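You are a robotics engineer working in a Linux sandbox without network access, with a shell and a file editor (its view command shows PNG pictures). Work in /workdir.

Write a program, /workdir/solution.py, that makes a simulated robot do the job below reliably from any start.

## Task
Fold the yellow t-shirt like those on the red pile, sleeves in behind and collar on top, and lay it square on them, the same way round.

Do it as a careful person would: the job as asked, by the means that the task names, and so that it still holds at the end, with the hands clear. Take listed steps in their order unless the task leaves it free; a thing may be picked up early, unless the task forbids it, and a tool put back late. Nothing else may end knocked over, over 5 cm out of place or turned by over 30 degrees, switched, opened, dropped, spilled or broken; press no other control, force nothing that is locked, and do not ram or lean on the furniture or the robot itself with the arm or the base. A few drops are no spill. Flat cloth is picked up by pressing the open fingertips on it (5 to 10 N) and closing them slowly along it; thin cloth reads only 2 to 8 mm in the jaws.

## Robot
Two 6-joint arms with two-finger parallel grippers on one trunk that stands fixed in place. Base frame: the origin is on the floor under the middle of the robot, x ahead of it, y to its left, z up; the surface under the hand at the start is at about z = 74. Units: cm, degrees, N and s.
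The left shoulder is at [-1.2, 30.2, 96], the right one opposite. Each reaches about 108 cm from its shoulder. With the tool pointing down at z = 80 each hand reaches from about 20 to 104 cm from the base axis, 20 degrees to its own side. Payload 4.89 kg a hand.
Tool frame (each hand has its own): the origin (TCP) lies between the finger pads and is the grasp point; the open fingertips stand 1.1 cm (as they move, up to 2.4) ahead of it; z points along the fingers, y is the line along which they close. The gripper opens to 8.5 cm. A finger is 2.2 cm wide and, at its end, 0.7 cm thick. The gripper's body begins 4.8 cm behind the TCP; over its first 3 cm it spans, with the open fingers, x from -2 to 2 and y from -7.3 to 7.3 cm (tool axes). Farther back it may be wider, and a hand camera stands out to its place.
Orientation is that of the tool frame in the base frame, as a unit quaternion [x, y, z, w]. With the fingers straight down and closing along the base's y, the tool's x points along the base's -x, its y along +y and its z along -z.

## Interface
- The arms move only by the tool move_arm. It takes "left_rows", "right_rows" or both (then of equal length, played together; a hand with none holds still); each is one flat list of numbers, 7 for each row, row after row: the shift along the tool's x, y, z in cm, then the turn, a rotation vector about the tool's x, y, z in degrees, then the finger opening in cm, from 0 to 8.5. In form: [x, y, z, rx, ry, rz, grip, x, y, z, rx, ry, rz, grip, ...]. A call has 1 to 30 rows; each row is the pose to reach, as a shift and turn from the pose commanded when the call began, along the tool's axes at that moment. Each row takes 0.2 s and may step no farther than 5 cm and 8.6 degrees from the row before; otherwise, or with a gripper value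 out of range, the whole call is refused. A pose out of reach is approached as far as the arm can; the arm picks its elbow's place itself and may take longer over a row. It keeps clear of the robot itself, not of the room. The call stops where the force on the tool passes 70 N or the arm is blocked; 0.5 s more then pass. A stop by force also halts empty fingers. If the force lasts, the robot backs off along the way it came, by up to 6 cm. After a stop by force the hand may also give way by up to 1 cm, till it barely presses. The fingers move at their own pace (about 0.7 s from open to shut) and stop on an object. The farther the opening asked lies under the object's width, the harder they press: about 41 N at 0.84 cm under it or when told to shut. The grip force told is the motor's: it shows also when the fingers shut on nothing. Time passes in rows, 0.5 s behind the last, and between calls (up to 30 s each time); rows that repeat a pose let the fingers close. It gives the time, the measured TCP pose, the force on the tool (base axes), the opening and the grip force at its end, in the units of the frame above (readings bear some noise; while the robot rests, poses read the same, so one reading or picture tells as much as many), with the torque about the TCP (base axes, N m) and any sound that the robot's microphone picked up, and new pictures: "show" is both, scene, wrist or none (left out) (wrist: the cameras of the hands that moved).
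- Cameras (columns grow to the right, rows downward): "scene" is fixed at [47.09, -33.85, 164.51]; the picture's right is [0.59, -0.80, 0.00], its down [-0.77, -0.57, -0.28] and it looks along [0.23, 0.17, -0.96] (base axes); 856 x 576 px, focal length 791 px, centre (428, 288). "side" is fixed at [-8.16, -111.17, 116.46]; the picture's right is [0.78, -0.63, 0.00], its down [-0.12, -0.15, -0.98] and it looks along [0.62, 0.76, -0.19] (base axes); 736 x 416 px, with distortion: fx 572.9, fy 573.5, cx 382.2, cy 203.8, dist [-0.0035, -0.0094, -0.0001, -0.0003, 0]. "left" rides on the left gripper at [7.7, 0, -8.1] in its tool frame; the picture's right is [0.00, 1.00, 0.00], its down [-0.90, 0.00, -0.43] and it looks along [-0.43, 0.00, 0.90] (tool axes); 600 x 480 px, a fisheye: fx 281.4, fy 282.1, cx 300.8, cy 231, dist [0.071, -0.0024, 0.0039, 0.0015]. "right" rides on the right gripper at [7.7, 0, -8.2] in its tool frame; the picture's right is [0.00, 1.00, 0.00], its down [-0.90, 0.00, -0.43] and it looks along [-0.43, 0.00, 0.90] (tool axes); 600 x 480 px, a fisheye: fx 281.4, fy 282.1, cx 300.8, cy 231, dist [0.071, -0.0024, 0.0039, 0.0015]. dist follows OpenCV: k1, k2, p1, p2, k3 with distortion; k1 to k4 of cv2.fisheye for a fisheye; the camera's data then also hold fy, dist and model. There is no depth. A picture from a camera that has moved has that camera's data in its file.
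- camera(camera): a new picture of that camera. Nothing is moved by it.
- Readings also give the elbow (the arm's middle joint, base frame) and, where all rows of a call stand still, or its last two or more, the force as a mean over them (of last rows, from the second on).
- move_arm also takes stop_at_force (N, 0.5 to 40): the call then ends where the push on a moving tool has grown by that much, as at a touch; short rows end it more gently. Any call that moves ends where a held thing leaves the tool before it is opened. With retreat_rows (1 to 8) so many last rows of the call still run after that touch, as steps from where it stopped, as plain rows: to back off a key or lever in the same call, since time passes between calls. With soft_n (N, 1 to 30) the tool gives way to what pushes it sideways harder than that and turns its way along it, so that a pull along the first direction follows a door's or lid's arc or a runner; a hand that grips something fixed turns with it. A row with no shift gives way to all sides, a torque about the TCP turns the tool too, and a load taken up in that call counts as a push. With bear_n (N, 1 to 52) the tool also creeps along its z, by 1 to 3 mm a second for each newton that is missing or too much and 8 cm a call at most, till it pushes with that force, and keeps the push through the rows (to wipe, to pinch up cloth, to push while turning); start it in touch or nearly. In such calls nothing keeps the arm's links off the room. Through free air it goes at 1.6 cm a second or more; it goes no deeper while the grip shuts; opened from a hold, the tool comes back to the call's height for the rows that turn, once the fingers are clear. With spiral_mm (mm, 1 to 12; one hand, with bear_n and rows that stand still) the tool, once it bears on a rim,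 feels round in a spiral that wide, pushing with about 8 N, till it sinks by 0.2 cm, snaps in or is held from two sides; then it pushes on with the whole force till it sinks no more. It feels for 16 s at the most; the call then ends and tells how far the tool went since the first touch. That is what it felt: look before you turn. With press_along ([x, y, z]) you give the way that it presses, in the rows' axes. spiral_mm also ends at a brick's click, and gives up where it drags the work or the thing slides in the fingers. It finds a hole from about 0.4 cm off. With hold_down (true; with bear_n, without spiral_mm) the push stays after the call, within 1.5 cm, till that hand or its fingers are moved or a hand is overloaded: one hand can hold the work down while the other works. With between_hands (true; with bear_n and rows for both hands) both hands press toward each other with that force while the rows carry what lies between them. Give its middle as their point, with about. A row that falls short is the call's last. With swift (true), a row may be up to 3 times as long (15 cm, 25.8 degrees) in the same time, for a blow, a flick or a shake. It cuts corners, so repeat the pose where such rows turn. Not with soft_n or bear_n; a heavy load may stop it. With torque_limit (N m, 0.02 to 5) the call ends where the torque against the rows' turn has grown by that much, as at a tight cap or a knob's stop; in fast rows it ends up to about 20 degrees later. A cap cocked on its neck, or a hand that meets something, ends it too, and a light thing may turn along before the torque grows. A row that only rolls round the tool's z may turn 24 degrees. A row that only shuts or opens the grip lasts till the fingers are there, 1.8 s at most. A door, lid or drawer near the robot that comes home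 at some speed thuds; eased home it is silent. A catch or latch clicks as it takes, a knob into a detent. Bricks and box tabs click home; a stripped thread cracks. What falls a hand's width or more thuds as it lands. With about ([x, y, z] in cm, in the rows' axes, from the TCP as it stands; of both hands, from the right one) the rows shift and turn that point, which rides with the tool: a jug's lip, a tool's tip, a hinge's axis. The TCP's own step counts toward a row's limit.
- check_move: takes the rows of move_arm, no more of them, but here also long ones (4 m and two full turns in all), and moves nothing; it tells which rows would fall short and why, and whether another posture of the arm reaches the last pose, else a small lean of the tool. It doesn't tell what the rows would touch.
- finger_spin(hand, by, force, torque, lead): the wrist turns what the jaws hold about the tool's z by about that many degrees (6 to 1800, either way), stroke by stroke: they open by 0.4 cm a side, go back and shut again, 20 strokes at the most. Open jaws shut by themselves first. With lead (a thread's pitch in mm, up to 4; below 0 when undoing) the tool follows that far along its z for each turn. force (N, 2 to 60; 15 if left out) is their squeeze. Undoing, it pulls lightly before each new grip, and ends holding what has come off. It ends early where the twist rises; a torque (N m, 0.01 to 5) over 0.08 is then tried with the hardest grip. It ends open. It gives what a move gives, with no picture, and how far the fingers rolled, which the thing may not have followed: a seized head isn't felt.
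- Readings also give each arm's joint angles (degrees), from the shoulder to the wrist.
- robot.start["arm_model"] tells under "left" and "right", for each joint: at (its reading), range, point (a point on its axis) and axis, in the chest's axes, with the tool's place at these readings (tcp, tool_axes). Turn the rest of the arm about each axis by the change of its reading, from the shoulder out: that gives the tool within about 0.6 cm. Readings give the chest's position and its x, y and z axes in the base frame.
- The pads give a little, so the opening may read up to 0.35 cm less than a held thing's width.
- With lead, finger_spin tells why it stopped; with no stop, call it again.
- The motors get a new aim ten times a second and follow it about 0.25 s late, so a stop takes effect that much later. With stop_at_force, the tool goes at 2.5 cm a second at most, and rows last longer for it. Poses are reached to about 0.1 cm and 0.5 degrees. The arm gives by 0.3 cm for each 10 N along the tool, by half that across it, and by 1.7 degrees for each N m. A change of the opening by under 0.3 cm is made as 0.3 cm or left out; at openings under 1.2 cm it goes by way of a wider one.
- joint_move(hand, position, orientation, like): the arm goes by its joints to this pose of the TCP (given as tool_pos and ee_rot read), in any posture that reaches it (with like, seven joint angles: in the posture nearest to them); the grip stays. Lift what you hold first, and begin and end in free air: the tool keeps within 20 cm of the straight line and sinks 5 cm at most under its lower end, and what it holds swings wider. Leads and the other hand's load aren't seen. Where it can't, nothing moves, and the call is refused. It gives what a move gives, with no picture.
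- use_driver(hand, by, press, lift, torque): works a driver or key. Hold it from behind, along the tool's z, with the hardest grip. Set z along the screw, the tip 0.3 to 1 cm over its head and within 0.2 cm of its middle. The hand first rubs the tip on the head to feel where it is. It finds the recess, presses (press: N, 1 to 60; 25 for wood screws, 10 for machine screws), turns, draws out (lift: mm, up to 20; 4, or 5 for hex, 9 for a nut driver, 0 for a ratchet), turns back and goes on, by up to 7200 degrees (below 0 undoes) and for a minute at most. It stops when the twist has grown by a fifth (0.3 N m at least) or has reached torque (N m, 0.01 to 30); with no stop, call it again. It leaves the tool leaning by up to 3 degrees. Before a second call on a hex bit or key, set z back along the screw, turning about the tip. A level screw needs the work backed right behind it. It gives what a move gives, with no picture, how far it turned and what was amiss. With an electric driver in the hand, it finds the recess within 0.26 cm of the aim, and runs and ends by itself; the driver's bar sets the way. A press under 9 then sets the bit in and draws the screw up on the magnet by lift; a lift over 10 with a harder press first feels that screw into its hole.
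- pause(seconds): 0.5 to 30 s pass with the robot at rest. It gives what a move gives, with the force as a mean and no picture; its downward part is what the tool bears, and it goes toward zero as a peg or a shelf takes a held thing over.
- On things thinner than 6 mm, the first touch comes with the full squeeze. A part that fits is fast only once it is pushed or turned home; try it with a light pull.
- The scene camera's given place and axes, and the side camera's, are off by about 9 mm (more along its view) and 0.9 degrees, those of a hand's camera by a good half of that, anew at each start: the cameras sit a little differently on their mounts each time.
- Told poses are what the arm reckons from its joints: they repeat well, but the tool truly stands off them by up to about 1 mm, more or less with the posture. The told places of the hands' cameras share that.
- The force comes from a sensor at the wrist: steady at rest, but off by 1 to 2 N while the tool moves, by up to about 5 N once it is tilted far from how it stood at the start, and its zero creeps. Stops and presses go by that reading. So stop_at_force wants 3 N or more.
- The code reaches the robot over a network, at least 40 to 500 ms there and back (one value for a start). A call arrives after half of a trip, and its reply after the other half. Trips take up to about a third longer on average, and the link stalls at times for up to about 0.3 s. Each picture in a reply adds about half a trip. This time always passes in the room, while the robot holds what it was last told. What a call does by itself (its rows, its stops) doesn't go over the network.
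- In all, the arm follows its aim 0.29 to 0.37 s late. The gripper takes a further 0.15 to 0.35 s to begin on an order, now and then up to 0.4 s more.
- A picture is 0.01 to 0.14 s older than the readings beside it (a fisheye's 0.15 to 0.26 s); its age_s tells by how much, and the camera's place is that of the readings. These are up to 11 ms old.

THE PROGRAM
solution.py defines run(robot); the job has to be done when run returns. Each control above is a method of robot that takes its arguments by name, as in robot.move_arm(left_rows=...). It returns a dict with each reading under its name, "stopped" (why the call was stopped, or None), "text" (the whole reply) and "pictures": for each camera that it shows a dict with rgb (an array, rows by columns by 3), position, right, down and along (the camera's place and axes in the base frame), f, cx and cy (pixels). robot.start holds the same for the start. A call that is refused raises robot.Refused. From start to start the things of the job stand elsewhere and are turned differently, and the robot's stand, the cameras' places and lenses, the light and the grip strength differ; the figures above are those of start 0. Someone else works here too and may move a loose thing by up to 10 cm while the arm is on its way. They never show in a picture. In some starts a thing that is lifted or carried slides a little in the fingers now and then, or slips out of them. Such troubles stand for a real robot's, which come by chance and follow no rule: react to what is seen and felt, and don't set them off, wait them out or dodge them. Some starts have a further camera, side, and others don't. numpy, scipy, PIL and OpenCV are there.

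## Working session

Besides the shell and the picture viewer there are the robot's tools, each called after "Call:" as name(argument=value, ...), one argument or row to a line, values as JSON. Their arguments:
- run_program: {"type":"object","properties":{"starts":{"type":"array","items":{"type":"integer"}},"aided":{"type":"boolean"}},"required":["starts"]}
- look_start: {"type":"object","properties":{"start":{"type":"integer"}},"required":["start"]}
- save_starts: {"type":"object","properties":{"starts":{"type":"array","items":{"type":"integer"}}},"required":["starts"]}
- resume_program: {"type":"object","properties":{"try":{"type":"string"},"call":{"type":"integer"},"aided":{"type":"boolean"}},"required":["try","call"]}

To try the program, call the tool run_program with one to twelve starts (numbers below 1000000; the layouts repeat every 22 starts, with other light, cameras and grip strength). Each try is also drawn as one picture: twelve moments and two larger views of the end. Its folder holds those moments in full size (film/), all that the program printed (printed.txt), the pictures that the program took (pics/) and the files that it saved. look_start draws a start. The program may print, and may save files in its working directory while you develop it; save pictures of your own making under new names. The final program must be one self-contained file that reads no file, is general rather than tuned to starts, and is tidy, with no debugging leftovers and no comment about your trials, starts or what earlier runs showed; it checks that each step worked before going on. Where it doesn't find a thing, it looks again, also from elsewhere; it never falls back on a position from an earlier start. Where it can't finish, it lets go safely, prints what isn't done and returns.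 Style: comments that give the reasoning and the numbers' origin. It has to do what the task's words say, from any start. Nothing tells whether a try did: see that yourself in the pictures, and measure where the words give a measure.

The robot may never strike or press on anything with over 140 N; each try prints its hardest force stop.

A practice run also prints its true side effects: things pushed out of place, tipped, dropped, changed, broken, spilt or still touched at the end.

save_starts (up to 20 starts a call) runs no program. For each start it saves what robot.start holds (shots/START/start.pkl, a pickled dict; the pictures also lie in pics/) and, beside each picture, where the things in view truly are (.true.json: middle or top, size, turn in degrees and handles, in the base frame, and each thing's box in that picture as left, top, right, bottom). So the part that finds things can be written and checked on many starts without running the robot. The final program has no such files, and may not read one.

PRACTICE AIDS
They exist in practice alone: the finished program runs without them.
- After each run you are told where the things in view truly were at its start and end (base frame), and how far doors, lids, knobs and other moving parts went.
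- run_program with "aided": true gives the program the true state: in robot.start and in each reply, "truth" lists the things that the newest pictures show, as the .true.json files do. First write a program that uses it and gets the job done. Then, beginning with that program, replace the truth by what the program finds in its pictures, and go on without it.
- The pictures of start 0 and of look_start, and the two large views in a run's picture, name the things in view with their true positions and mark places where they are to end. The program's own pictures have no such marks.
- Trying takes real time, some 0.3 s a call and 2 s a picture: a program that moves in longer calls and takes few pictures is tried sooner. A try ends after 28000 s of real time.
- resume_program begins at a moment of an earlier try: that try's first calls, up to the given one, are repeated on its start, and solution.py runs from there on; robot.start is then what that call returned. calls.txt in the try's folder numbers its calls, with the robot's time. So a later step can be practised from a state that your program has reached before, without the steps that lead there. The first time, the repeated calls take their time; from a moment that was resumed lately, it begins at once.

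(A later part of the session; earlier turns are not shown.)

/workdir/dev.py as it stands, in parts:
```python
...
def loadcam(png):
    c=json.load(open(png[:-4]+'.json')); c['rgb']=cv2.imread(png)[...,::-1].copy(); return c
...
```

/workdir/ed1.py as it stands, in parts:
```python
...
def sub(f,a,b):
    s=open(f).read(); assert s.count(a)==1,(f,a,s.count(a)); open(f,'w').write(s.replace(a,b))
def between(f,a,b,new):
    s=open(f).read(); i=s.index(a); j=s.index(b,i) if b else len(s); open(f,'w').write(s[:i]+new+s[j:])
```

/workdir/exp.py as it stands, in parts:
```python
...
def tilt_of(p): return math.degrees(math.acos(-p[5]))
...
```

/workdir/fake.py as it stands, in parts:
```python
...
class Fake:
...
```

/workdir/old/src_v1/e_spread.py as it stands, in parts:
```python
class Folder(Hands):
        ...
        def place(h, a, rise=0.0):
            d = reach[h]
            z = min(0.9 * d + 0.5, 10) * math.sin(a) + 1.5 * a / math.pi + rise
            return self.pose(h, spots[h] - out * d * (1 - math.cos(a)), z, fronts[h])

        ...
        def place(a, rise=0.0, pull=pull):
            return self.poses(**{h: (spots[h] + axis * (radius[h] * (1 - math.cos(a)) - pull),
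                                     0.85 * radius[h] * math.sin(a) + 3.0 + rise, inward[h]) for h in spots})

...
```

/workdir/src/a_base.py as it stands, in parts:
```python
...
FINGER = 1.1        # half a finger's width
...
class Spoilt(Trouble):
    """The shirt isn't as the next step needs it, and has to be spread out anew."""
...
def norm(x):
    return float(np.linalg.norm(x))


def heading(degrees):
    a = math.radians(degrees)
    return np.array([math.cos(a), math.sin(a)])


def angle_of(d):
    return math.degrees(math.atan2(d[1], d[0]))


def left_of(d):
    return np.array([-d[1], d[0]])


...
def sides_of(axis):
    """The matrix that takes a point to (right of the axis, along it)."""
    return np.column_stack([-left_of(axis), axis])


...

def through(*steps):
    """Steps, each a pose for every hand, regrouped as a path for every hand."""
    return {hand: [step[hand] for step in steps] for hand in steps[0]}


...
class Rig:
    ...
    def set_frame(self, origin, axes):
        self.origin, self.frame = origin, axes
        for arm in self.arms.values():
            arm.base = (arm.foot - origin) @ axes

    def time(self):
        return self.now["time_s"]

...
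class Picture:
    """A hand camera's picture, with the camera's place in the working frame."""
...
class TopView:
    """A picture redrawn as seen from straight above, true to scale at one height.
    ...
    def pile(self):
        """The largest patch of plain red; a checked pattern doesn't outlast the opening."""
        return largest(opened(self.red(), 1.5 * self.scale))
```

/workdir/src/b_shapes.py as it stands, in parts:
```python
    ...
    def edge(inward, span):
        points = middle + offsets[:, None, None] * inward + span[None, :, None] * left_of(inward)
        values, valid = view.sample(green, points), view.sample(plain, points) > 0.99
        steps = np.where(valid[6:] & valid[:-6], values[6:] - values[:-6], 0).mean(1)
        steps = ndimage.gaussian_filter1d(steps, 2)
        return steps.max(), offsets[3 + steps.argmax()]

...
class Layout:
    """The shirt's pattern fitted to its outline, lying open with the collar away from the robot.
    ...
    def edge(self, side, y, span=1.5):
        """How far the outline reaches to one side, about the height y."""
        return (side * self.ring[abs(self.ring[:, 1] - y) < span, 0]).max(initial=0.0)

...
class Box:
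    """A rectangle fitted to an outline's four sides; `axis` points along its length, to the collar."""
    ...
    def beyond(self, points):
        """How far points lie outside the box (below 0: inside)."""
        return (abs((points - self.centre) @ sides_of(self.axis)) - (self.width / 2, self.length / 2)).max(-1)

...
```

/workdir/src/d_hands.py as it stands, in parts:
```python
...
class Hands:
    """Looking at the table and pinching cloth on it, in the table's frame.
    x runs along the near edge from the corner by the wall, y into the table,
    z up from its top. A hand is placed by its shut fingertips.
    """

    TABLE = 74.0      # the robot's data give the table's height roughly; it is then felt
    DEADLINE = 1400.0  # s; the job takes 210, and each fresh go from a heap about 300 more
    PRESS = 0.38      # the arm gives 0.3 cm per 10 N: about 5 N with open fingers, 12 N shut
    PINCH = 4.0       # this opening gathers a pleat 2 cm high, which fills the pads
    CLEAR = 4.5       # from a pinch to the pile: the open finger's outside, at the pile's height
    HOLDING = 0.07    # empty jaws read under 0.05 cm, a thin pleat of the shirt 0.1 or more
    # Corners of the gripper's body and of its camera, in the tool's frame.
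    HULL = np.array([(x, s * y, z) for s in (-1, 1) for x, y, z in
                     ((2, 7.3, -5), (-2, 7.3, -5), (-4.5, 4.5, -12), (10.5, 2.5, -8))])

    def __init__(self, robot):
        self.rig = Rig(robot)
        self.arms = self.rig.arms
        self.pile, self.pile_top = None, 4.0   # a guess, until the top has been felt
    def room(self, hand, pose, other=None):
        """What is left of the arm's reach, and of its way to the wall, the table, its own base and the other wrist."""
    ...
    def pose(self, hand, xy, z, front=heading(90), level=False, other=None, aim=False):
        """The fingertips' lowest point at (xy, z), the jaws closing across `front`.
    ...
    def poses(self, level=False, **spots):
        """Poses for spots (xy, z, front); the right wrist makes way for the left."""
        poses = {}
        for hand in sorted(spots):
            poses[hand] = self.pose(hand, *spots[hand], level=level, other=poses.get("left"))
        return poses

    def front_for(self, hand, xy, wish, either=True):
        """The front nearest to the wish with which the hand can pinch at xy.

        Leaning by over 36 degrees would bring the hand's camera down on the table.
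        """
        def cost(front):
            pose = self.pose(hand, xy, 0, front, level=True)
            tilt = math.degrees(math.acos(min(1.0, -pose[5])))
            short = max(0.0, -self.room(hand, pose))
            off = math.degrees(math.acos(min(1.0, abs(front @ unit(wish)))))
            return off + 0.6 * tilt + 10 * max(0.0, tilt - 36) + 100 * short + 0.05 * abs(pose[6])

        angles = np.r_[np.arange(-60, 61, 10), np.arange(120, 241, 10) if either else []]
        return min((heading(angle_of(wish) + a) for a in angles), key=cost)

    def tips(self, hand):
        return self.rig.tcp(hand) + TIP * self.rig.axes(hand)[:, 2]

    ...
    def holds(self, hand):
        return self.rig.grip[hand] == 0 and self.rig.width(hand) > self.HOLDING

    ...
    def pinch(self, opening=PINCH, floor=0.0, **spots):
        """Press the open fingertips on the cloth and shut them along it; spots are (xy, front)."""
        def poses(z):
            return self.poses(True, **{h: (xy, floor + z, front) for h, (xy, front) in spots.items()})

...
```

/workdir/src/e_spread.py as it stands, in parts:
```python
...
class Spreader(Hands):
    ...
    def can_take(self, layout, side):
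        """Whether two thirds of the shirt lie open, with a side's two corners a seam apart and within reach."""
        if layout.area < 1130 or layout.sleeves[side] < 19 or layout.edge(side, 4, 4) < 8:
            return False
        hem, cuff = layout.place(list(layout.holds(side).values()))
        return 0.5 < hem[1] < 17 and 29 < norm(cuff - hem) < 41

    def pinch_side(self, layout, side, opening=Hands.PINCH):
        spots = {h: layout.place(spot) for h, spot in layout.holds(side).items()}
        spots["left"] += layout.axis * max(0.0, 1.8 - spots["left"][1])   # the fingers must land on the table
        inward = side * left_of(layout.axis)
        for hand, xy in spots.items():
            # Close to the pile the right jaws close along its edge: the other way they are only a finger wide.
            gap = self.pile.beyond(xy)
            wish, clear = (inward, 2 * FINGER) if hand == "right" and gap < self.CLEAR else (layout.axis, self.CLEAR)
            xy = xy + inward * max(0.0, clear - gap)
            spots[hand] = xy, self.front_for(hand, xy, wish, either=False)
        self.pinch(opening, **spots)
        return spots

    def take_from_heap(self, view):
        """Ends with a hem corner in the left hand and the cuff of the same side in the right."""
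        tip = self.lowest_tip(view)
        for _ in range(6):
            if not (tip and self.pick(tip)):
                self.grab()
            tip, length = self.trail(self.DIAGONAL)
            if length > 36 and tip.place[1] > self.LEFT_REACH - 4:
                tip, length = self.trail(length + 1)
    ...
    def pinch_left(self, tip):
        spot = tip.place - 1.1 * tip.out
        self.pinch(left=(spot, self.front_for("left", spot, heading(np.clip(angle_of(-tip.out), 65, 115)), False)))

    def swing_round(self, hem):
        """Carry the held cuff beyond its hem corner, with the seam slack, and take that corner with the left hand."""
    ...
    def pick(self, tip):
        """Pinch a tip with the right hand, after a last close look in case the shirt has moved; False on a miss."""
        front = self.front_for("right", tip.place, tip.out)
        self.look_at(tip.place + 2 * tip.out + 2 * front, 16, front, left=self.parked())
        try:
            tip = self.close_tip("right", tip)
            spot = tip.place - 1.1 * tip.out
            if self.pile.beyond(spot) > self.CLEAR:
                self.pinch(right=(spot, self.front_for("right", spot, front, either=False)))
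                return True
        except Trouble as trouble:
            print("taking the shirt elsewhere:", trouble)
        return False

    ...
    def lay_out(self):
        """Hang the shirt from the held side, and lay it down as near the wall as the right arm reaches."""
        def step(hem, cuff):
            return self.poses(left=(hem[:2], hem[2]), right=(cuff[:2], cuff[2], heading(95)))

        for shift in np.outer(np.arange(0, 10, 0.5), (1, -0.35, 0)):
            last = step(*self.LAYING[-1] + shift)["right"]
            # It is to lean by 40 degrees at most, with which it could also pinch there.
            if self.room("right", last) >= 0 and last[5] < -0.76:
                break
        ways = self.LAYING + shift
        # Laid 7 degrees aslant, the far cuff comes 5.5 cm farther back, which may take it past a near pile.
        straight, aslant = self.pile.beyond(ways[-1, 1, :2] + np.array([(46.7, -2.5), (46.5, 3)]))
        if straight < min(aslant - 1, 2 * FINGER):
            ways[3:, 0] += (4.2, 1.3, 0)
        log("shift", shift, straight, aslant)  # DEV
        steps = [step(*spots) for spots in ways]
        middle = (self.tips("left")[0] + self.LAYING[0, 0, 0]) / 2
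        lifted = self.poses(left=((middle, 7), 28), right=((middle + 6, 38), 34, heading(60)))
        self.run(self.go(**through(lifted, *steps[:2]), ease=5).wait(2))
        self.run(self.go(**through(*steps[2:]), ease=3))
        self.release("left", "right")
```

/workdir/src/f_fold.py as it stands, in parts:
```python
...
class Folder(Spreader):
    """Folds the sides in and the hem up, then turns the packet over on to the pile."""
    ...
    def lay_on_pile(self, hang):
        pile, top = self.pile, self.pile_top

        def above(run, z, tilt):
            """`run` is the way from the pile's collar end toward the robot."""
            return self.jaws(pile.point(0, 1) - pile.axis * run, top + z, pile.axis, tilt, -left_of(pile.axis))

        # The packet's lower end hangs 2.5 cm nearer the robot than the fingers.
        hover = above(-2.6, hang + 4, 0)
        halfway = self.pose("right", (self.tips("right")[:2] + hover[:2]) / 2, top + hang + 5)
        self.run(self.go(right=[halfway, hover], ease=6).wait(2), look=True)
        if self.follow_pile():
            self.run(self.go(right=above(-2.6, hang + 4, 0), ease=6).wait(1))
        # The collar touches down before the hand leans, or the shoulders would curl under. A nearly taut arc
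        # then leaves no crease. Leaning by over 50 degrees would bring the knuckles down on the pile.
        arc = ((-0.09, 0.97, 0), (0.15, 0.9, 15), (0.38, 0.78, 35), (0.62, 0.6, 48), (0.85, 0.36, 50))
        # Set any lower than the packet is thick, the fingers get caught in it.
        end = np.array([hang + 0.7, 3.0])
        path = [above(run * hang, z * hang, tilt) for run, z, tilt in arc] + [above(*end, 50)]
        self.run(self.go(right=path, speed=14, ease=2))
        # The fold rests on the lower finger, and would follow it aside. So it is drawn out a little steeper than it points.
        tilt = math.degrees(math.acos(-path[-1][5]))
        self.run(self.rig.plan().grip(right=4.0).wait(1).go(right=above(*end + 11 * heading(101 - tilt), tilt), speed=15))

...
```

View /workdir/v/a.png

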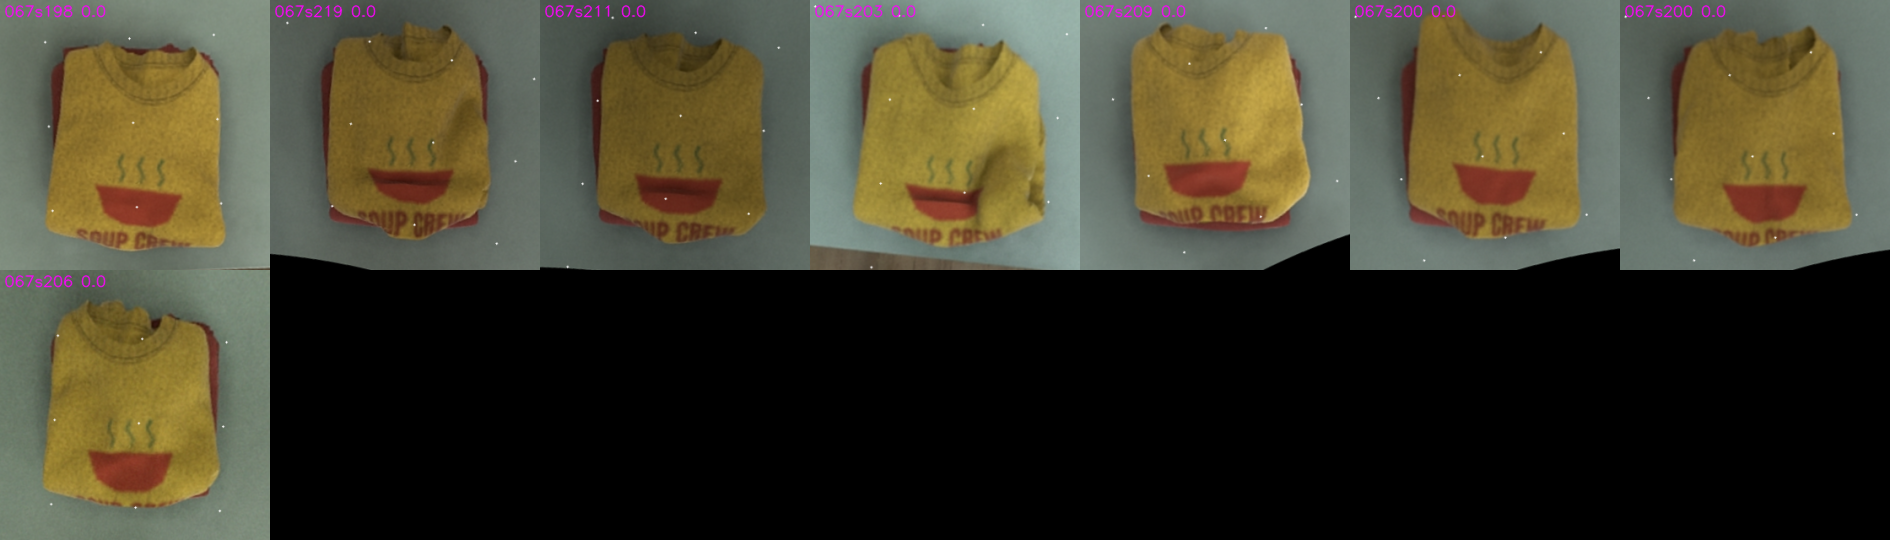

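```bash
cd /workdir && cat dev.py fake.py t15.py; ls shots | tr '\n' ' '; ls -d runs/*/state.pkl | sed 's/runs.//;s/.state.pkl//' | tr '\n' ' '; cat ed1.py; cat exp2.py exp2_base.py
```

```text
import glob,os,json,pickle,numpy as np,cv2
def source(): return ''.join(open(f).read() for f in sorted(glob.glob('/workdir/src/*.py')))
exec(compile(source(),'main','exec'),globals())
def shot(i): return pickle.load(open(f'/workdir/shots/{i}/start.pkl','rb'))
def loadcam(png):
    c=json.load(open(png[:-4]+'.json')); c['rgb']=cv2.imread(png)[...,::-1].copy(); return c
def save(f,rgb): cv2.imwrite(f,np.ascontiguousarray(rgb[...,::-1]))
from mont import mont
def things(i):
    ts={}
    for f in glob.glob(f'/workdir/shots/{i%22}/pics/*.true.json'):
        t=json.load(open(f)); t=t if isinstance(t,list) else t['things']
        for x in t:
            if x['name'] not in ts or x['centre'][2]>ts[x['name']]['centre'][2]: ts[x['name']]=x
    return ts
np.set_printoptions(precision=2,suppress=True,linewidth=200)
def runview(run,pic,low=(-4,-8),high=(100,62),z=0.3,scale=10):
    fr=np.load(f'/workdir/runs/{run}/frame.npz')
    if pic is None: f=sorted(glob.glob(f'/workdir/runs/{run}/pics/*_right.png'))[-1]
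    else: f=f'/workdir/runs/{run}/pics/{pic}.png'
    return TopView(Picture(loadcam(f),fr['o'],fr['f']),low,high,z,scale)
def draw(v,marks=(),lines=(),g=5):
    im=v.rgb.copy()
    for x in range(-10,110,g):
        for y in range(-10,70,g): cv2.circle(im,tuple(v.cells((x,y)).astype(int)),2 if x%10==0 and y%10==0 else 1,(255,255,255),-1)
    for m in marks: cv2.circle(im,tuple(v.cells(m).astype(int)),3,(255,0,255),1)
    for l in lines: cv2.polylines(im,[v.cells(l).astype(np.int32)],True,(0,0,255),1,cv2.LINE_AA)
    im=np.ascontiguousarray(im[::-1,:,::-1])
    for x in range(0,110,10):
        cv2.putText(im,str(x),(int(v.cells((x,0))[0])-6,im.shape[0]-3),0,0.35,(255,255,0),1)
        cv2.putText(im,str(x),(2,im.shape[0]-int(v.cells((0,x))[1])+3),0,0.35,(255,255,0),1)
    return im
log=print
def checked(*a): pass
def show(*a,**k): pass
def note(rig,s,p): print('  ',round(rig.now['time_s'],1),*[np.r_[rig.tcp(h)+TIP*rig.axes(h)[:,2],rig.axes(h)[:,2],rig.pose(h)[6]] for h in rig.arms])
"""kinematic dry run: replays rows, no pictures"""
from dev import *
class Fake:
    Refused=RuntimeError
    def __init__(s,i=0):
        s.start=shot(i); s.now={k:v for k,v in s.start.items()}; s.t=0; s.rig=None
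    def move_arm(s,**a):
        now=dict(s.now); n=0
        for h in('left','right'):
            if h+'_rows' in a:
                rows=np.array(a[h+'_rows']).reshape(-1,7); n=len(rows); assert n<=30
                p=np.array(now[h+'_tool_pos']); R=Rotation.from_quat(now[h+'_ee_rot'])
                P=p+R.apply(rows[:,:3]); Q=R*Rotation.from_rotvec(rows[:,3:6],degrees=True)
                if s.rig:
                    rg=s.rig; sp=min(rg.arms[h].spare((x-rg.origin)@rg.frame,q.as_matrix()[:,2]@rg.frame) for x,q in zip(P,Q))
                    if sp<0.5: print('   !! reach',h,round(sp,1))
                now[h+'_tool_pos']=list(P[-1]); now[h+'_ee_rot']=list(Q[-1].as_quat()); now[h+'_grip_width']=max(rows[-1,6],0.3)
        s.t+=n*0.2+0.7; now['time_s']=s.t; now['stopped']=None; s.now=now; return now
from fake import *
import time
r=Fake(1); f=Folder(r); r.rig=f.rig
z=pickle.load(open('runs/042_start67/state.pkl','rb')); f.rig.set_frame(z['o'],z['f']); f.pile_top=z['top']
f.pile=Box.__new__(Box); f.pile.__dict__.update(z['pile'])
def pic(run,n): f.rig.picture=lambda h: Picture(loadcam(f'runs/{run}/pics/{n:03d}_right.png'),z['o'],z['f'])
R='042_start67'
pic(R,45); t=time.process_time(); f.fold_right(); print('cpu',time.process_time()-t)
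pic(R,51); f.fold_left()
pic(R,56); f.fold_half()
pic(R,66); f.measure_pile=lambda xy:None; f.stack()
pic(R,76); t=time.process_time()
try: f.inspect()
except Spoilt as e: print(e)
print('cpu',time.process_time()-t)
print(f.lowest_tip(f.look())); f.feel=lambda xy,z:print('feel',xy,z) or 5.; f.grab()
pic('045_start67',82); f.inspect()
0 1 10 11 12 13 14 15 16 17 18 19 2 20 21 22 23 3 4 5 6 7 8 9 020_start25 020_start27 020_start32 021_start25 022_start25 023_start25 024_start25 025_start25 026_start32 027_start25 028_start32 029_start32 030_start32 031_start32 032_start32 033_start25 034_start25 035_start2 035_start3 035_start5 035_start9 036_start2 036_start3 036_start5 036_start9 037_start44 037_start45 037_start46 037_start48 038_start44 038_start45 038_start46 038_start48 039_start45 040_start45 041_start45 042_start49 042_start50 042_start67 042_start70 043_start67 044_start67 045_start67 046_start45 047_start67 048_start100 048_start101 048_start102 048_start103 049_start104 049_start105 049_start106 049_start107 050_start119 050_start124 050_start129 050_start130 051_start119 051_start124 051_start129 051_start130 052_start116 052_start124 052_start129 052_start130 053_start138 053_start143 053_start146 053_start151 054_start138 055_start143 056_start130 057_start138 058_start138 059_start130 060_start143 061_start160 061_start165 061_start168 061_start174 062_start165 063_start165 064_start165 065_start165 066_start176 066_start177 066_start181 066_start183 066_start184 066_start186 066_start189 066_start197 067_start198 067_start200 067_start203 067_start206 067_start209 067_start211 067_start212 067_start219 import re
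def sub(f,a,b):
    s=open(f).read(); assert s.count(a)==1,(f,a,s.count(a)); open(f,'w').write(s.replace(a,b))
def between(f,a,b,new):
    s=open(f).read(); i=s.index(a); j=s.index(b,i) if b else len(s); open(f,'w').write(s[:i]+new+s[j:])
def run(robot):
    f,hang,above=begin(robot); C=('right','scene')
    arc = ((-0.09, 0.97, 0), (0.15, 0.9, 15), (0.38, 0.78, 35), (0.62, 0.6, 48), (0.85, 0.36, 50))
    path = [above(run * hang, z * hang, tilt) for run, z, tilt in arc] + [above(hang + 0.7, 3.0, 50)]
    f.run(f.go(right=path, speed=14, ease=2)); snap(f,'down',C)
    tilt=tilt_of(path[-1])
    f.run(f.rig.plan().grip(right=4.0)); snap(f,'open',C)
    for s in (3,6,10):
        run, z = (hang + 0.7, 3.0) + s * heading(90 - 22)
        f.run(f.go(right=above(run,z,tilt),speed=15)); snap(f,'back%d'%s,C)
    end(f)
SRC={165:('061_start165',16.8),174:('061_start174',17.2),160:('061_start160',16.7),168:('061_start168',18.3)}
_k=[0]
def snap(f,tag,cams=('right',)):
    r=f.rig.robot; _k[0]+=1
    for c in cams:
        try: cv2.imwrite('obs%02d_%s_%s.png'%(_k[0],tag,c),r.camera(camera=c)['pictures'][c]['rgb'][...,::-1])
        except Exception as e: log('nocam',c,e)
def begin(robot):
    name,hang=SRC[START]; f=resumed(robot,name); pile,top=f.pile,f.pile_top
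    def above(run, z, tilt):
        return f.jaws(pile.point(0, 1) - pile.axis * run, top + z, pile.axis, tilt, -left_of(pile.axis))
    return f,hang,above
def end(f):
    try: f.inspect()
    except Trouble as t: print(t)
def tilt_of(p): return math.degrees(math.acos(-p[5]))
```

```bash
cd /workdir && cat > t30.py <<'E'
from fake import *
import re,sys
runs={}
for d in sorted(glob.glob('runs/*/state.pkl')):
    R=d.split('/')[1]; s=int(R.split('start')[1])
    z=pickle.load(open(d,'rb'))
    if z['pile']: runs[s%22]=R
def mk(R):
    s=int(R.split('start')[1]); r=Fake(s%22); f=Folder(r); r.rig=f.rig
    z=pickle.load(open(f'runs/{R}/state.pkl','rb')); f.rig.set_frame(z['o'],z['f']); f.pile_top=z['top']
    f.pile=Box.__new__(Box); f.pile.__dict__.update(z['pile']); return f,z
def tilt(p): return math.degrees(math.acos(min(1,-p[5])))
if __name__=='__main__':
  for L in sorted(runs):
    f,z=mk(runs[L])
    def step(hem,cuff): return f.poses(left=(hem[:2],hem[2]),right=(cuff[:2],cuff[2],heading(95)))
    for shift in np.outer(np.arange(0, 10, 0.5), (1, -0.35, 0)):
        last = step(*f.LAYING[-1] + shift)["right"]
        if f.room("right", last) >= 0 and last[5] < -0.76: break
    ways=f.LAYING+shift
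    sa=f.pile.beyond(ways[-1, 1, :2] + np.array([(46.7, -2.5), (46.5, 3)]))
    xy=ways[-1,1,:2]+(-0.7,-0.7); fr=f.front_for('right',xy,heading(90),False); p=f.pose('right',xy,0,fr,level=True)
    l=[step(*w)['left'] for w in ways[:3]]
    print(L,runs[L],'R',f.rig.right.base,'pile',f.pile.centre,round(angle_of(f.pile.axis)),'shift',shift[0],sa,'pinch',round(angle_of(fr)),round(tilt(p)),round(f.room('right',p),1),'left',[(round(tilt(x)),round(f.room('left',x),1)) for x in l])
E
python3 t30.py
```

```text
0 067_start198 R [ 83.91 -22.8   21.98] pile [70.13 18.55] 87 shift 0.0 [ 8.96 13.16] pinch 130 30 0.2 left [(45, 0.9), (48, 0.8), (33, 0.1)]
1 066_start177 R [ 84.8  -23.35  21.98] pile [78.57 16.83] 98 shift 0.0 [13.78 19.25] pinch 130 30 0.2 left [(45, 0.6), (48, 0.7), (36, 1.1)]
2 067_start200 R [ 89.5  -22.96  21.99] pile [70.94 32.35] 74 shift 0.5 [ 9.26 10.94] pinch 130 42 0.0 left [(42, 0.8), (42, 0.4), (30, 0.4)]
3 034_start25 R [ 84.74 -23.44  22.08] pile [69.75 30.67] 90 shift 0.0 [7.79 7.98] pinch 130 30 0.2 left [(45, 0.7), (48, 0.7), (36, 1.2)]
4 042_start70 R [ 84.56 -22.59  21.94] pile [75.23 29.27] 61 shift 0.0 [14.66 17.48] pinch 130 30 0.2 left [(42, 0.1), (45, 0.3), (33, 0.6)]
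5 067_start203 R [ 83.36 -22.87  22.01] pile [66.92 16.52] 96 shift 0.0 [12.04 17.53] pinch 130 30 0.2 left [(45, 0.6), (48, 0.6), (36, 1.0)]
6 061_start160 R [ 85.64 -21.95  22.1 ] pile [70.5  32.19] 85 shift 0.0 [9.03 9.75] pinch 130 30 0.2 left [(42, 0.7), (45, 1.0), (30, 0.0)]
7 066_start183 R [ 84.97 -24.04  22.01] pile [77.58 23.11] 102 shift 0.0 [11.65 14.48] pinch 130 33 0.4 left [(45, 0.1), (48, 0.2), (36, 0.6)]
8 067_start206 R [ 84.4  -23.25  21.99] pile [79.45 32.15] 92 shift 0.0 [17.13 17.11] pinch 130 30 0.2 left [(45, 1.1), (48, 1.0), (33, 0.3)]
9 051_start119 R [ 87.39 -28.18  22.  ] pile [77.78 22.87] 76 shift 2.0 [16.56 18.07] pinch 130 42 0.2 left [(54, 0.3), (60, 0.7), (45, 0.7)]
10 066_start186 R [ 84.83 -23.14  22.03] pile [67.12 25.27] 60 shift 0.0 [ 9.65 12.57] pinch 130 30 0.2 left [(42, 0.2), (45, 0.3), (33, 0.6)]
11 067_start209 R [ 84.33 -23.6   21.93] pile [79.11 21.05] 65 shift 0.0 [21.82 24.32] pinch 130 30 0.2 left [(45, 0.9), (48, 0.8), (33, 0.1)]
12 048_start100 R [ 79.7  -22.91  22.04] pile [74.09 35.5 ] 96 shift 0.0 [11.64 11.24] pinch 130 30 0.2 left [(48, 0.8), (51, 0.1), (39, 0.9)]
13 067_start211 R [ 84.81 -23.46  21.98] pile [69.8  27.67] 100 shift 0.0 [5.59 7.85] pinch 130 30 0.2 left [(45, 1.0), (48, 1.0), (33, 0.2)]
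14 067_start212 R [ 90.51 -27.69  21.97] pile [68.41 32.5 ] 111 shift 4.0 [-0.09  2.51] pinch 130 42 0.0 left [(51, 0.3), (54, 0.3), (42, 0.8)]
15 048_start103 R [ 79.66 -22.23  22.03] pile [77.55 32.65] 79 shift 0.0 [16.12 17.34] pinch 130 30 0.2 left [(45, 0.8), (48, 0.2), (36, 0.9)]
16 049_start104 R [ 83.41 -23.49  22.11] pile [73.81 28.4 ] 118 shift 0.0 [ 7.54 12.51] pinch 130 30 0.2 left [(45, 0.9), (48, 0.7), (33, 0.0)]
17 049_start105 R [ 84.15 -22.24  22.03] pile [77.24 24.38] 109 shift 0.0 [10.17 15.43] pinch 130 30 0.2 left [(42, 0.0), (45, 0.2), (33, 0.5)]
18 049_start106 R [ 84.03 -23.51  22.  ] pile [75.15 23.05] 91 shift 0.0 [12.75 12.82] pinch 130 30 0.2 left [(45, 0.7), (48, 0.6), (36, 1.1)]
19 053_start151 R [ 89.77 -28.72  21.97] pile [76.27 31.39] 103 shift 4.0 [8.29 7.21] pinch 130 42 -0.0 left [(54, 0.1), (60, 0.6), (45, 0.6)]
20 061_start174 R [ 90.12 -23.51  22.02] pile [75.12 34.8 ] 122 shift 1.0 [6.9  7.82] pinch 140 42 0.3 left [(42, 0.4), (42, 0.0), (33, 1.3)]
21 067_start219 R [ 83.7  -23.79  21.96] pile [66.51 30.12] 103 shift 0.0 [2.28 5.35] pinch 130 30 0.2 left [(45, 0.4), (48, 0.3), (36, 0.8)]
```

```bash
cd /workdir && cat > t31.py <<'E'
from t30 import *
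for L in (0,12,9,14,19,2):
    f,z=mk(runs[L]); print('layout',L)
    for hand,pts in (('left',[(u,v) for v in (3,6,10) for u in (8,10,12,14,18,45,52)]),('right',[(u,v) for v in (36,39,42) for u in (2,3,4,5,7,9,12)])):
        o=[]
        for xy in pts:
            xy=np.array(xy,float); fr=f.front_for(hand,xy,heading(90),False); p=f.pose(hand,xy,0,fr,level=True)
            o.append('%d,%d:%d/%d/%.1f'%(*xy,angle_of(fr),tilt(p),f.room(hand,p)))
        for k in range(3): print('  ',hand,' '.join(o[7*k:7*k+7]))
E
python3 t31.py
```

```text
layout 0
   left 8,3:140/33/0.2 10,3:130/33/0.4 12,3:119/33/0.3 14,3:110/33/0.1 18,3:100/11/0.1 45,3:90/0/3.1 52,3:90/0/1.2
   left 8,6:140/33/0.2 10,6:130/33/0.4 12,6:119/33/0.3 14,6:110/33/0.1 18,6:100/11/0.1 45,6:90/0/0.2 52,6:90/5/1.0
   left 8,10:140/33/0.2 10,10:130/33/0.4 12,10:119/33/0.3 14,10:110/33/0.1 18,10:100/11/0.1 45,10:90/8/0.3 52,10:90/14/0.9
   right 2,36:150/29/0.1 3,36:140/33/0.1 4,36:130/36/0.2 5,36:119/36/0.0 7,36:100/24/0.0 9,36:90/17/0.6 12,36:90/8/0.7
   right 2,39:150/29/0.1 3,39:140/33/0.1 4,39:130/36/0.2 5,39:119/36/0.0 7,39:100/26/0.1 9,39:90/23/0.2 12,39:90/14/0.5
   right 2,42:150/36/0.3 3,42:140/33/0.1 4,42:130/36/0.2 5,42:119/36/0.0 7,42:100/33/0.1 9,42:90/33/0.1 12,42:90/21/0.1
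layout 12
   left 8,3:140/33/0.2 10,3:130/33/0.4 12,3:119/33/0.4 14,3:110/33/0.1 18,3:100/11/0.1 45,3:90/0/1.7 52,3:90/2/0.9
   left 8,6:140/33/0.2 10,6:130/33/0.4 12,6:119/33/0.4 14,6:110/33/0.1 18,6:100/11/0.1 45,6:90/2/0.1 52,6:90/8/0.6
   left 8,10:140/33/0.2 10,10:130/33/0.4 12,10:119/33/0.4 14,10:110/33/0.1 18,10:100/11/0.1 45,10:90/11/0.1 52,10:90/17/0.3
   right 2,36:150/29/0.1 3,36:140/33/0.1 4,36:130/36/0.2 5,36:119/36/0.0 7,36:100/24/0.0 9,36:90/5/0.8 12,36:90/0/1.3
   right 2,39:150/29/0.1 3,39:140/33/0.1 4,39:130/36/0.2 5,39:119/36/0.0 7,39:100/24/0.0 9,39:90/11/0.6 12,39:90/2/0.3
   right 2,42:150/29/0.1 3,42:140/33/0.1 4,42:130/36/0.2 5,42:119/36/0.0 7,42:100/24/0.0 9,42:90/17/0.3 12,42:90/8/0.1
layout 9
   left 8,3:140/33/0.2 10,3:130/33/0.4 12,3:119/33/0.3 14,3:110/33/0.1 18,3:100/11/0.1 45,3:90/2/0.1 52,3:90/8/1.1
   left 8,6:140/33/0.2 10,6:130/33/0.4 12,6:119/33/0.3 14,6:110/33/0.1 18,6:100/11/0.1 45,6:90/11/1.1 52,6:90/14/0.7
   left 8,10:140/33/0.2 10,10:130/33/0.4 12,10:119/33/0.3 14,10:110/33/0.1 18,10:100/17/0.5 45,10:90/21/0.6 52,10:90/23/0.1
   right 2,36:150/45/-0.3 3,36:140/42/0.0 4,36:140/39/0.2 5,36:140/36/0.3 7,36:119/33/0.0 9,36:110/33/0.6 12,36:90/33/0.0
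   right 2,39:140/48/-1.8 3,39:140/45/-1.3 4,39:140/45/-0.5 5,39:140/42/-0.2 7,39:140/36/0.0 9,39:119/36/0.6 12,39:100/36/0.4
   right 2,42:140/50/-3.2 3,42:140/48/-2.8 4,42:140/48/-2.0 5,42:140/45/-1.6 7,42:130/45/-0.5 9,42:130/39/0.0 12,42:119/33/0.3
layout 14
   left 8,3:140/33/0.2 10,3:130/33/0.4 12,3:119/33/0.4 14,3:110/33/0.1 18,3:100/11/0.1 45,3:90/2/0.7 52,3:90/5/0.8
   left 8,6:140/33/0.2 10,6:130/33/0.4 12,6:119/33/0.4 14,6:110/33/0.1 18,6:100/11/0.1 45,6:90/8/0.4 52,6:90/11/0.4
   left 8,10:140/33/0.2 10,10:130/33/0.4 12,10:119/33/0.4 14,10:110/33/0.1 18,10:100/17/0.1 45,10:90/17/0.2 52,10:90/23/1.0
   right 2,36:140/48/-2.1 3,36:140/45/-1.7 4,36:140/45/-0.9 5,36:150/45/-0.3 7,36:140/39/0.4 9,36:119/36/0.1 12,36:110/29/0.1
   right 2,39:140/50/-3.6 3,39:140/48/-3.1 4,39:140/48/-2.3 5,39:150/48/-1.6 7,39:140/45/-0.5 9,39:140/39/0.2 12,39:119/33/0.1
   right 2,42:140/54/-5.1 3,42:150/54/-4.4 4,42:140/50/-3.8 5,42:140/50/-3.1 7,42:140/48/-1.8 9,42:140/45/-0.6 12,42:130/39/0.2
layout 19
   left 8,3:140/33/0.2 10,3:130/33/0.4 12,3:119/33/0.3 14,3:110/33/0.1 18,3:100/11/0.1 45,3:90/5/0.8 52,3:90/8/0.8
   left 8,6:140/33/0.2 10,6:130/33/0.4 12,6:119/33/0.3 14,6:110/33/0.1 18,6:100/11/0.1 45,6:90/11/0.5 52,6:90/14/0.3
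   left 8,10:140/39/0.5 10,10:130/33/0.4 12,10:119/33/0.3 14,10:110/33/0.1 18,10:100/21/0.2 45,10:90/21/0.0 52,10:90/26/0.7
   right 2,36:140/48/-2.1 3,36:140/45/-1.7 4,36:140/45/-0.9 5,36:150/45/-0.3 7,36:140/39/0.4 9,36:119/36/0.1 12,36:110/29/0.1
   right 2,39:140/50/-3.6 3,39:140/48/-3.1 4,39:140/48/-2.3 5,39:150/48/-1.6 7,39:140/45/-0.4 9,39:140/39/0.1 12,39:119/36/0.7
   right 2,42:140/54/-5.2 3,42:140/54/-4.5 4,42:140/50/-3.8 5,42:140/50/-3.1 7,42:140/48/-1.9 9,42:140/45/-0.8 12,42:130/39/0.1
layout 2
   left 8,3:140/33/0.2 10,3:130/33/0.4 12,3:119/33/0.3 14,3:110/33/0.1 18,3:100/11/0.1 45,3:90/0/4.4 52,3:90/0/2.9
   left 8,6:140/33/0.2 10,6:130/33/0.4 12,6:119/33/0.3 14,6:110/33/0.1 18,6:100/11/0.1 45,6:90/0/1.4 52,6:90/0/0.0
   left 8,10:140/33/0.2 10,10:130/33/0.4 12,10:119/33/0.3 14,10:110/33/0.1 18,10:100/11/0.1 45,10:90/5/0.2 52,10:90/8/0.1
   right 2,36:140/42/-0.0 3,36:150/36/0.1 4,36:130/36/0.2 5,36:119/36/0.0 7,36:110/33/0.0 9,36:100/33/0.2 12,36:90/26/0.1
   right 2,39:150/45/-0.6 3,39:140/42/-0.4 4,39:140/42/0.4 5,39:130/39/0.1 7,39:119/36/0.3 9,39:110/33/0.1 12,39:100/29/0.6
   right 2,42:140/48/-2.0 3,42:140/45/-1.7 4,42:140/45/-0.8 5,42:150/45/-0.3 7,42:130/39/0.0 9,42:119/36/0.2 12,42:100/36/0.0
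```

```bash
cd /workdir && cp -r src old/src_067 && cat > e.py <<'E'
from ed1 import sub, between
H='src/d_hands.py'; S='src/e_spread.py'; A='src/a_base.py'
sub(H,'''    CLEAR = 4.5       # from a pinch to the pile: the open finger's outside, at the pile's height
''','''    CLEAR = 4.5       # from a pinch to the pile: the open finger's outside at the pile's height, and a margin
''')
sub(H,'''    def tips(self, hand):
''','''    def can_pinch(self, hand, xy, front):
        """Whether the arm has room for it, and both fingers land beside the pile, whose rim is 0.7 cm wider than it looks."""
        pose = self.pose(hand, xy, 0, front, level=True)
        prints = np.dstack(np.meshgrid(np.linspace(-1, 1, 9) * (self.CLEAR - 0.7), (-FINGER, FINGER)))
        clear = self.pile.beyond(xy + prints @ sides_of(front).T).min() > 1.0
        return clear and self.room(hand, pose) > -0.5 and tilt_of(pose) < 44

    def tips(self, hand):
''')
sub(H,'''            tilt = math.degrees(math.acos(min(1.0, -pose[5])))
            short = max(0.0, -self.room(hand, pose))
''','''            tilt, short = tilt_of(pose), max(0.0, -self.room(hand, pose))
''')
sub(H,"Leaning by over 36 degrees would bring the hand's camera down on the table.","Leaning by over 36 degrees brings the hand's camera close to the table, and by 45 down on it.")
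sub(A,'''def through(*steps):''','''def tilt_of(pose):
    return math.degrees(math.acos(min(1.0, -pose[5])))


def through(*steps):''')
sub('src/f_fold.py',"tilt = math.degrees(math.acos(-path[-1][5]))","tilt = tilt_of(path[-1])")
sub(S,"last[5] < -0.76","tilt_of(last) < 40.5")
between(S,"        inward = side * left_of(layout.axis)\n","    def take_from_heap",'''        inward = side * left_of(layout.axis)
        # Close to the pile the right jaws may close along its edge: that way they are only a finger wide.
        wishes = {"left": [layout.axis], "right": [layout.axis, inward] if side == 1 else [layout.axis]}
        spots = {h: self.outermost_hold(h, xy, inward, wishes[h]) for h, xy in spots.items()}
        self.pinch(opening, **spots)
        return spots

    def outermost_hold(self, hand, edge, inward, wishes):
        """The spot and the front for a pinch, as near the cloth's edge as the pile and the arm's reach allow."""
        for xy in edge + np.outer(np.arange(0, 8, 0.5), inward):
            for wish in wishes:
                front = self.front_for(hand, xy, wish, either=False)
                if self.can_pinch(hand, xy, front):
                    return xy, front
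        raise Spoilt(f"the {hand} hand can't get at its corner of the shirt")

''')
sub(S,'''            if self.pile.beyond(spot) > self.CLEAR:
                self.pinch(right=(spot, self.front_for("right", spot, front, either=False)))
                return True
''','''            self.pinch(right=self.outermost_hold("right", spot, -tip.out, [front]))
            return True
''')
sub(S,"ways[3:, 0] += (4.2, 1.3, 0)","ways[2:, 0] += (4.2, 1.3, 0)")
E
python3 e.py && sed -n 20,60p src/e_spread.py
```

```text
                       ((39, 10.5, 20), (39, 45.3, 27)), ((26, 8, 9), (22, 43, 12)), ((18.5, 7, 4), (12, 42, 5)),
                       ((14, 6.3, 2.5), (5.2, 41, 2.5))])

    def spread(self):
        """Returns the layout, once the shirt lies smooth and face down."""
        side = None
        for laid in range(9):
            view = self.look()
            layout = Layout(view)
            log("layout", layout.origin, angle_of(layout.axis), layout.top_misfit, layout.misfits, layout.sleeves, layout.face_up, view.area(view.shirt()))  # DEV
            # A smooth shirt fits its pattern to about 1 cm. Folding draws out some rumples, and more
            # are put up with each time, as every new hold also shears the front against the back a little.
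            smooth = layout.top_misfit < 1.4 + 0.06 * laid and max(layout.flaws.values()) < 2.0 + 0.35 * laid
            smooth = smooth and not self.again(laid)  # DEV
            sides = [s for s in (1, -1) if self.can_take(layout, s)]
            if len(sides) == 2 and smooth and not layout.face_up and layout.axis[1] > 0.97:
                return layout
            # A flaw stays in the side that is held, and falls out of the other. Taking the far side turns the
            # shirt over; by the wall the hands must lean and pinch less neatly, so that isn't done twice running.
            costs = {s: layout.flaws[s] + 1.5 * (layout.face_up != (s == 1)) + 2.5 * (s == side == -1) for s in sides}
            costs = {1: 0} if self.again(laid) and 1 in sides else costs  # DEV
            side = min(costs, key=costs.get) if sides and laid != 5 else None
            if side:
                self.pinch_side(layout, side)
            else:
                self.take_from_heap(view)
            self.lay_out()
        raise Trouble("the shirt wouldn't lie flat")

    def again(self, laid): return False  # DEV

    def can_take(self, layout, side):
        """Whether two thirds of the shirt lie open, with a side's two corners a seam apart and within reach."""
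        if layout.area < 1130 or layout.sleeves[side] < 19 or layout.edge(side, 4, 4) < 8:
            return False
        hem, cuff = layout.place(list(layout.holds(side).values()))
        return 0.5 < hem[1] < 17 and 29 < norm(cuff - hem) < 41

    def pinch_side(self, layout, side, opening=Hands.PINCH):
        spots = {h: layout.place(spot) for h, spot in layout.holds(side).items()}
        spots["left"] += layout.axis * max(0.0, 1.8 - spots["left"][1])   # the fingers must land on the table
```

```bash
cd /workdir && cat > e.py <<'E'
from ed1 import sub, between
H='src/d_hands.py'; S='src/e_spread.py'; A='src/a_base.py'
between(S,"    def can_take(","    def take_from_heap",'''    def can_take(self, layout, side):
        """Whether two thirds of the shirt lie open, with a side's two corners a seam apart and within reach."""
        if layout.area < 1130 or layout.sleeves[side] < 19 or layout.edge(side, 4, 4) < 8:
            return False
        hem, cuff = layout.place(list(layout.holds(side).values()))
        return 0.5 < hem[1] < 17 and 29 < norm(cuff - hem) < 41 and all(self.side_spots(layout, side).values())

    def side_spots(self, layout, side):
        hem, cuff = layout.place(list(layout.holds(side).values()))
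        hem += layout.axis * max(0.0, 1.8 - hem[1])   # the fingers must land on the table
        inward = side * left_of(layout.axis)
        # Close to the pile the right jaws may close along its edge: that way they are only a finger wide.
        fronts = [layout.axis, inward] if side == 1 else [layout.axis]
        return {"left": self.outermost_spot("left", hem, 8 * inward, fronts[:1]),
                "right": self.outermost_spot("right", cuff, 8 * inward, fronts)}

    def outermost_spot(self, hand, edge, inward, fronts):
        """A place and a front for a pinch, as little of the way inward as the pile and the arm's reach allow; or None."""
        for xy in np.linspace(edge, edge + inward, 1 + round(2 * norm(inward))):
            for wish in fronts:
                front = self.front_for(hand, xy, wish, either=False)
                if self.can_pinch(hand, xy, front):
                    return xy, front
        return None

    def pinch_side(self, layout, side, opening=Hands.PINCH):
        spots = self.side_spots(layout, side)
        if not all(spots.values()):
            raise Spoilt("a corner of the shirt is out of reach")
        self.pinch(opening, **spots)
        return spots

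''')
sub(S,'''            spot = tip.place - 1.1 * tip.out
            self.pinch(right=self.outermost_hold("right", spot, -tip.out, [front]))
            return True
''','''            spot = self.outermost_spot("right", tip.place - 1.1 * tip.out, -2 * tip.out, [front])
            if spot:
                self.pinch(right=spot)
                return True
''')
sub(S,'''        side = None
        for laid''','''        by_wall = 0
        for laid''')
sub(S,"so that isn't done twice running.","so that costs more each time running.")
sub(S,"2.5 * (s == side == -1)","2.5 * by_wall * (s == -1)")
sub(S,'''            if side:
                self.pinch_side''','''            by_wall = by_wall + 1 if side == -1 else 0
            if side:
                self.pinch_side''')
E
python3 e.py && cat > t32.py <<'E'
from t30 import *
import time,dev
# replay the layouts of run 212 and others: spots chosen now
for R in sys.argv[1:]:
    f,z=mk(R); print(R)
    for p in sorted(glob.glob(f'runs/{R}/pics/*_right.png')):
        c=loadcam(p); P=Picture(c,z['o'],z['f'])
        if abs(P.place[2]-60)>3: continue
        v=TopView(P,(-4,-8),(100,64),0.3,5.0)
        try: L=Layout(v)
        except Exception as e: continue
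        if L.area<1400: continue
        t=time.process_time(); o=[]
        for s in (1,-1):
            sp=f.side_spots(L,s); H=L.holds(s)
            for h in sp: o.append('%s%d %s'%(h[0],s,'none' if not sp[h] else '%.1f/%d/%d'%(norm(sp[h][0]-L.place(H[h])),angle_of(sp[h][1]),tilt(f.pose(h,*sp[h][:1],0,sp[h][1],level=True)))))
        print(' ',p[-13:-10],L.origin,*o,'cpu %.1f'%(time.process_time()-t),sep='  ')
E
python3 t32.py 067_start212 067_start219 067_start211 053_start151 051_start119 067_start200 2>&1 | grep -v "^follow"
```

```text
067_start212
   046  [34.74  4.  ]  l1 0.0/95/17  r1 4.5/95/0  l-1 0.0/95/8  r-1 1.0/145/42  cpu 0.6
   055  [34.82  4.39]  l1 0.0/93/14  r1 4.5/93/0  l-1 0.0/93/5  r-1 0.0/133/42  cpu 0.4
   062  [35.35  4.81]  l1 0.0/95/24  r1 3.5/95/0  l-1 0.0/95/5  r-1 0.0/135/42  cpu 0.4
   069  [35.17  3.31]  l1 0.0/94/21  r1 5.0/94/0  l-1 0.0/94/5  r-1 0.0/134/39  cpu 0.4
   076  [35.48  3.9 ]  l1 0.0/96/21  r1 4.0/96/0  l-1 0.0/96/5  r-1 0.0/136/42  cpu 0.4
   080  [35.53  3.83]  l1 0.0/96/21  r1 4.0/-173/0  l-1 0.0/96/5  r-1 0.0/136/42  cpu 0.4
   087  [36.43  4.06]  l1 0.0/97/21  r1 2.0/97/0  l-1 0.0/97/5  r-1 0.0/137/39  cpu 0.3
   094  [36.04  0.27]  l1 0.0/97/21  r1 0.0/97/0  l-1 0.0/97/5  r-1 1.0/137/42  cpu 0.5
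   101  [32.37  5.48]  l1 0.0/93/26  r1 4.0/-176/0  l-1 0.0/93/26  r-1 3.0/143/42  cpu 1.3
   105  [31.69  5.37]  l1 0.0/92/29  r1 4.0/-177/0  l-1 0.0/102/14  r-1 3.5/142/42  cpu 1.4
   108  [31.67  5.43]  l1 0.0/92/29  r1 4.0/-177/0  l-1 0.0/102/14  r-1 3.5/142/42  cpu 1.4
   118  [31.22  5.44]  l1 0.0/91/29  r1 3.5/-178/0  l-1 0.0/101/17  r-1 3.5/141/42  cpu 1.3
   126  [30.68  5.39]  l1 0.0/90/29  r1 3.5/-179/0  l-1 0.0/100/21  r-1 3.0/140/42  cpu 1.3
067_start219
   046  [29.24  3.56]  l1 0.0/91/5  r1 1.0/91/0  l-1 0.0/111/29  r-1 0.0/141/26  cpu 0.3
   055  [27.32  3.07]  l1 0.0/88/0  r1 3.5/178/0  l-1 0.0/118/36  r-1 0.0/138/26  cpu 0.4
067_start211
   046  [26.85  2.77]  l1 0.0/88/0  r1 0.0/88/0  l-1 0.0/128/29  r-1 0.0/138/36  cpu 0.3
053_start151
   045  [33.12  5.07]  l1 0.0/91/17  r1 0.0/91/0  l-1 0.0/101/29  r-1 1.0/141/42  cpu 0.6
   053  [30.57  2.81]  l1 0.0/86/8  r1 0.0/86/0  l-1 0.0/106/29  r-1 0.5/136/42  cpu 0.4
   060  [29.33  1.96]  l1 0.0/83/5  r1 0.0/83/0  l-1 0.0/113/23  r-1 0.0/143/42  cpu 0.3
051_start119
   044  [30.03  4.5 ]  l1 0.0/90/14  r1 0.0/90/0  l-1 0.0/110/26  r-1 0.0/140/38  cpu 0.3
067_start200
   047  [27.84  3.65]  l1 0.0/89/0  r1 0.0/89/0  l-1 0.0/119/29  r-1 0.5/139/42  cpu 0.4
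   129  [28.57  3.71]  l1 0.0/90/0  r1 0.0/90/0  l-1 0.0/120/26  r-1 0.0/140/42  cpu 0.2
```

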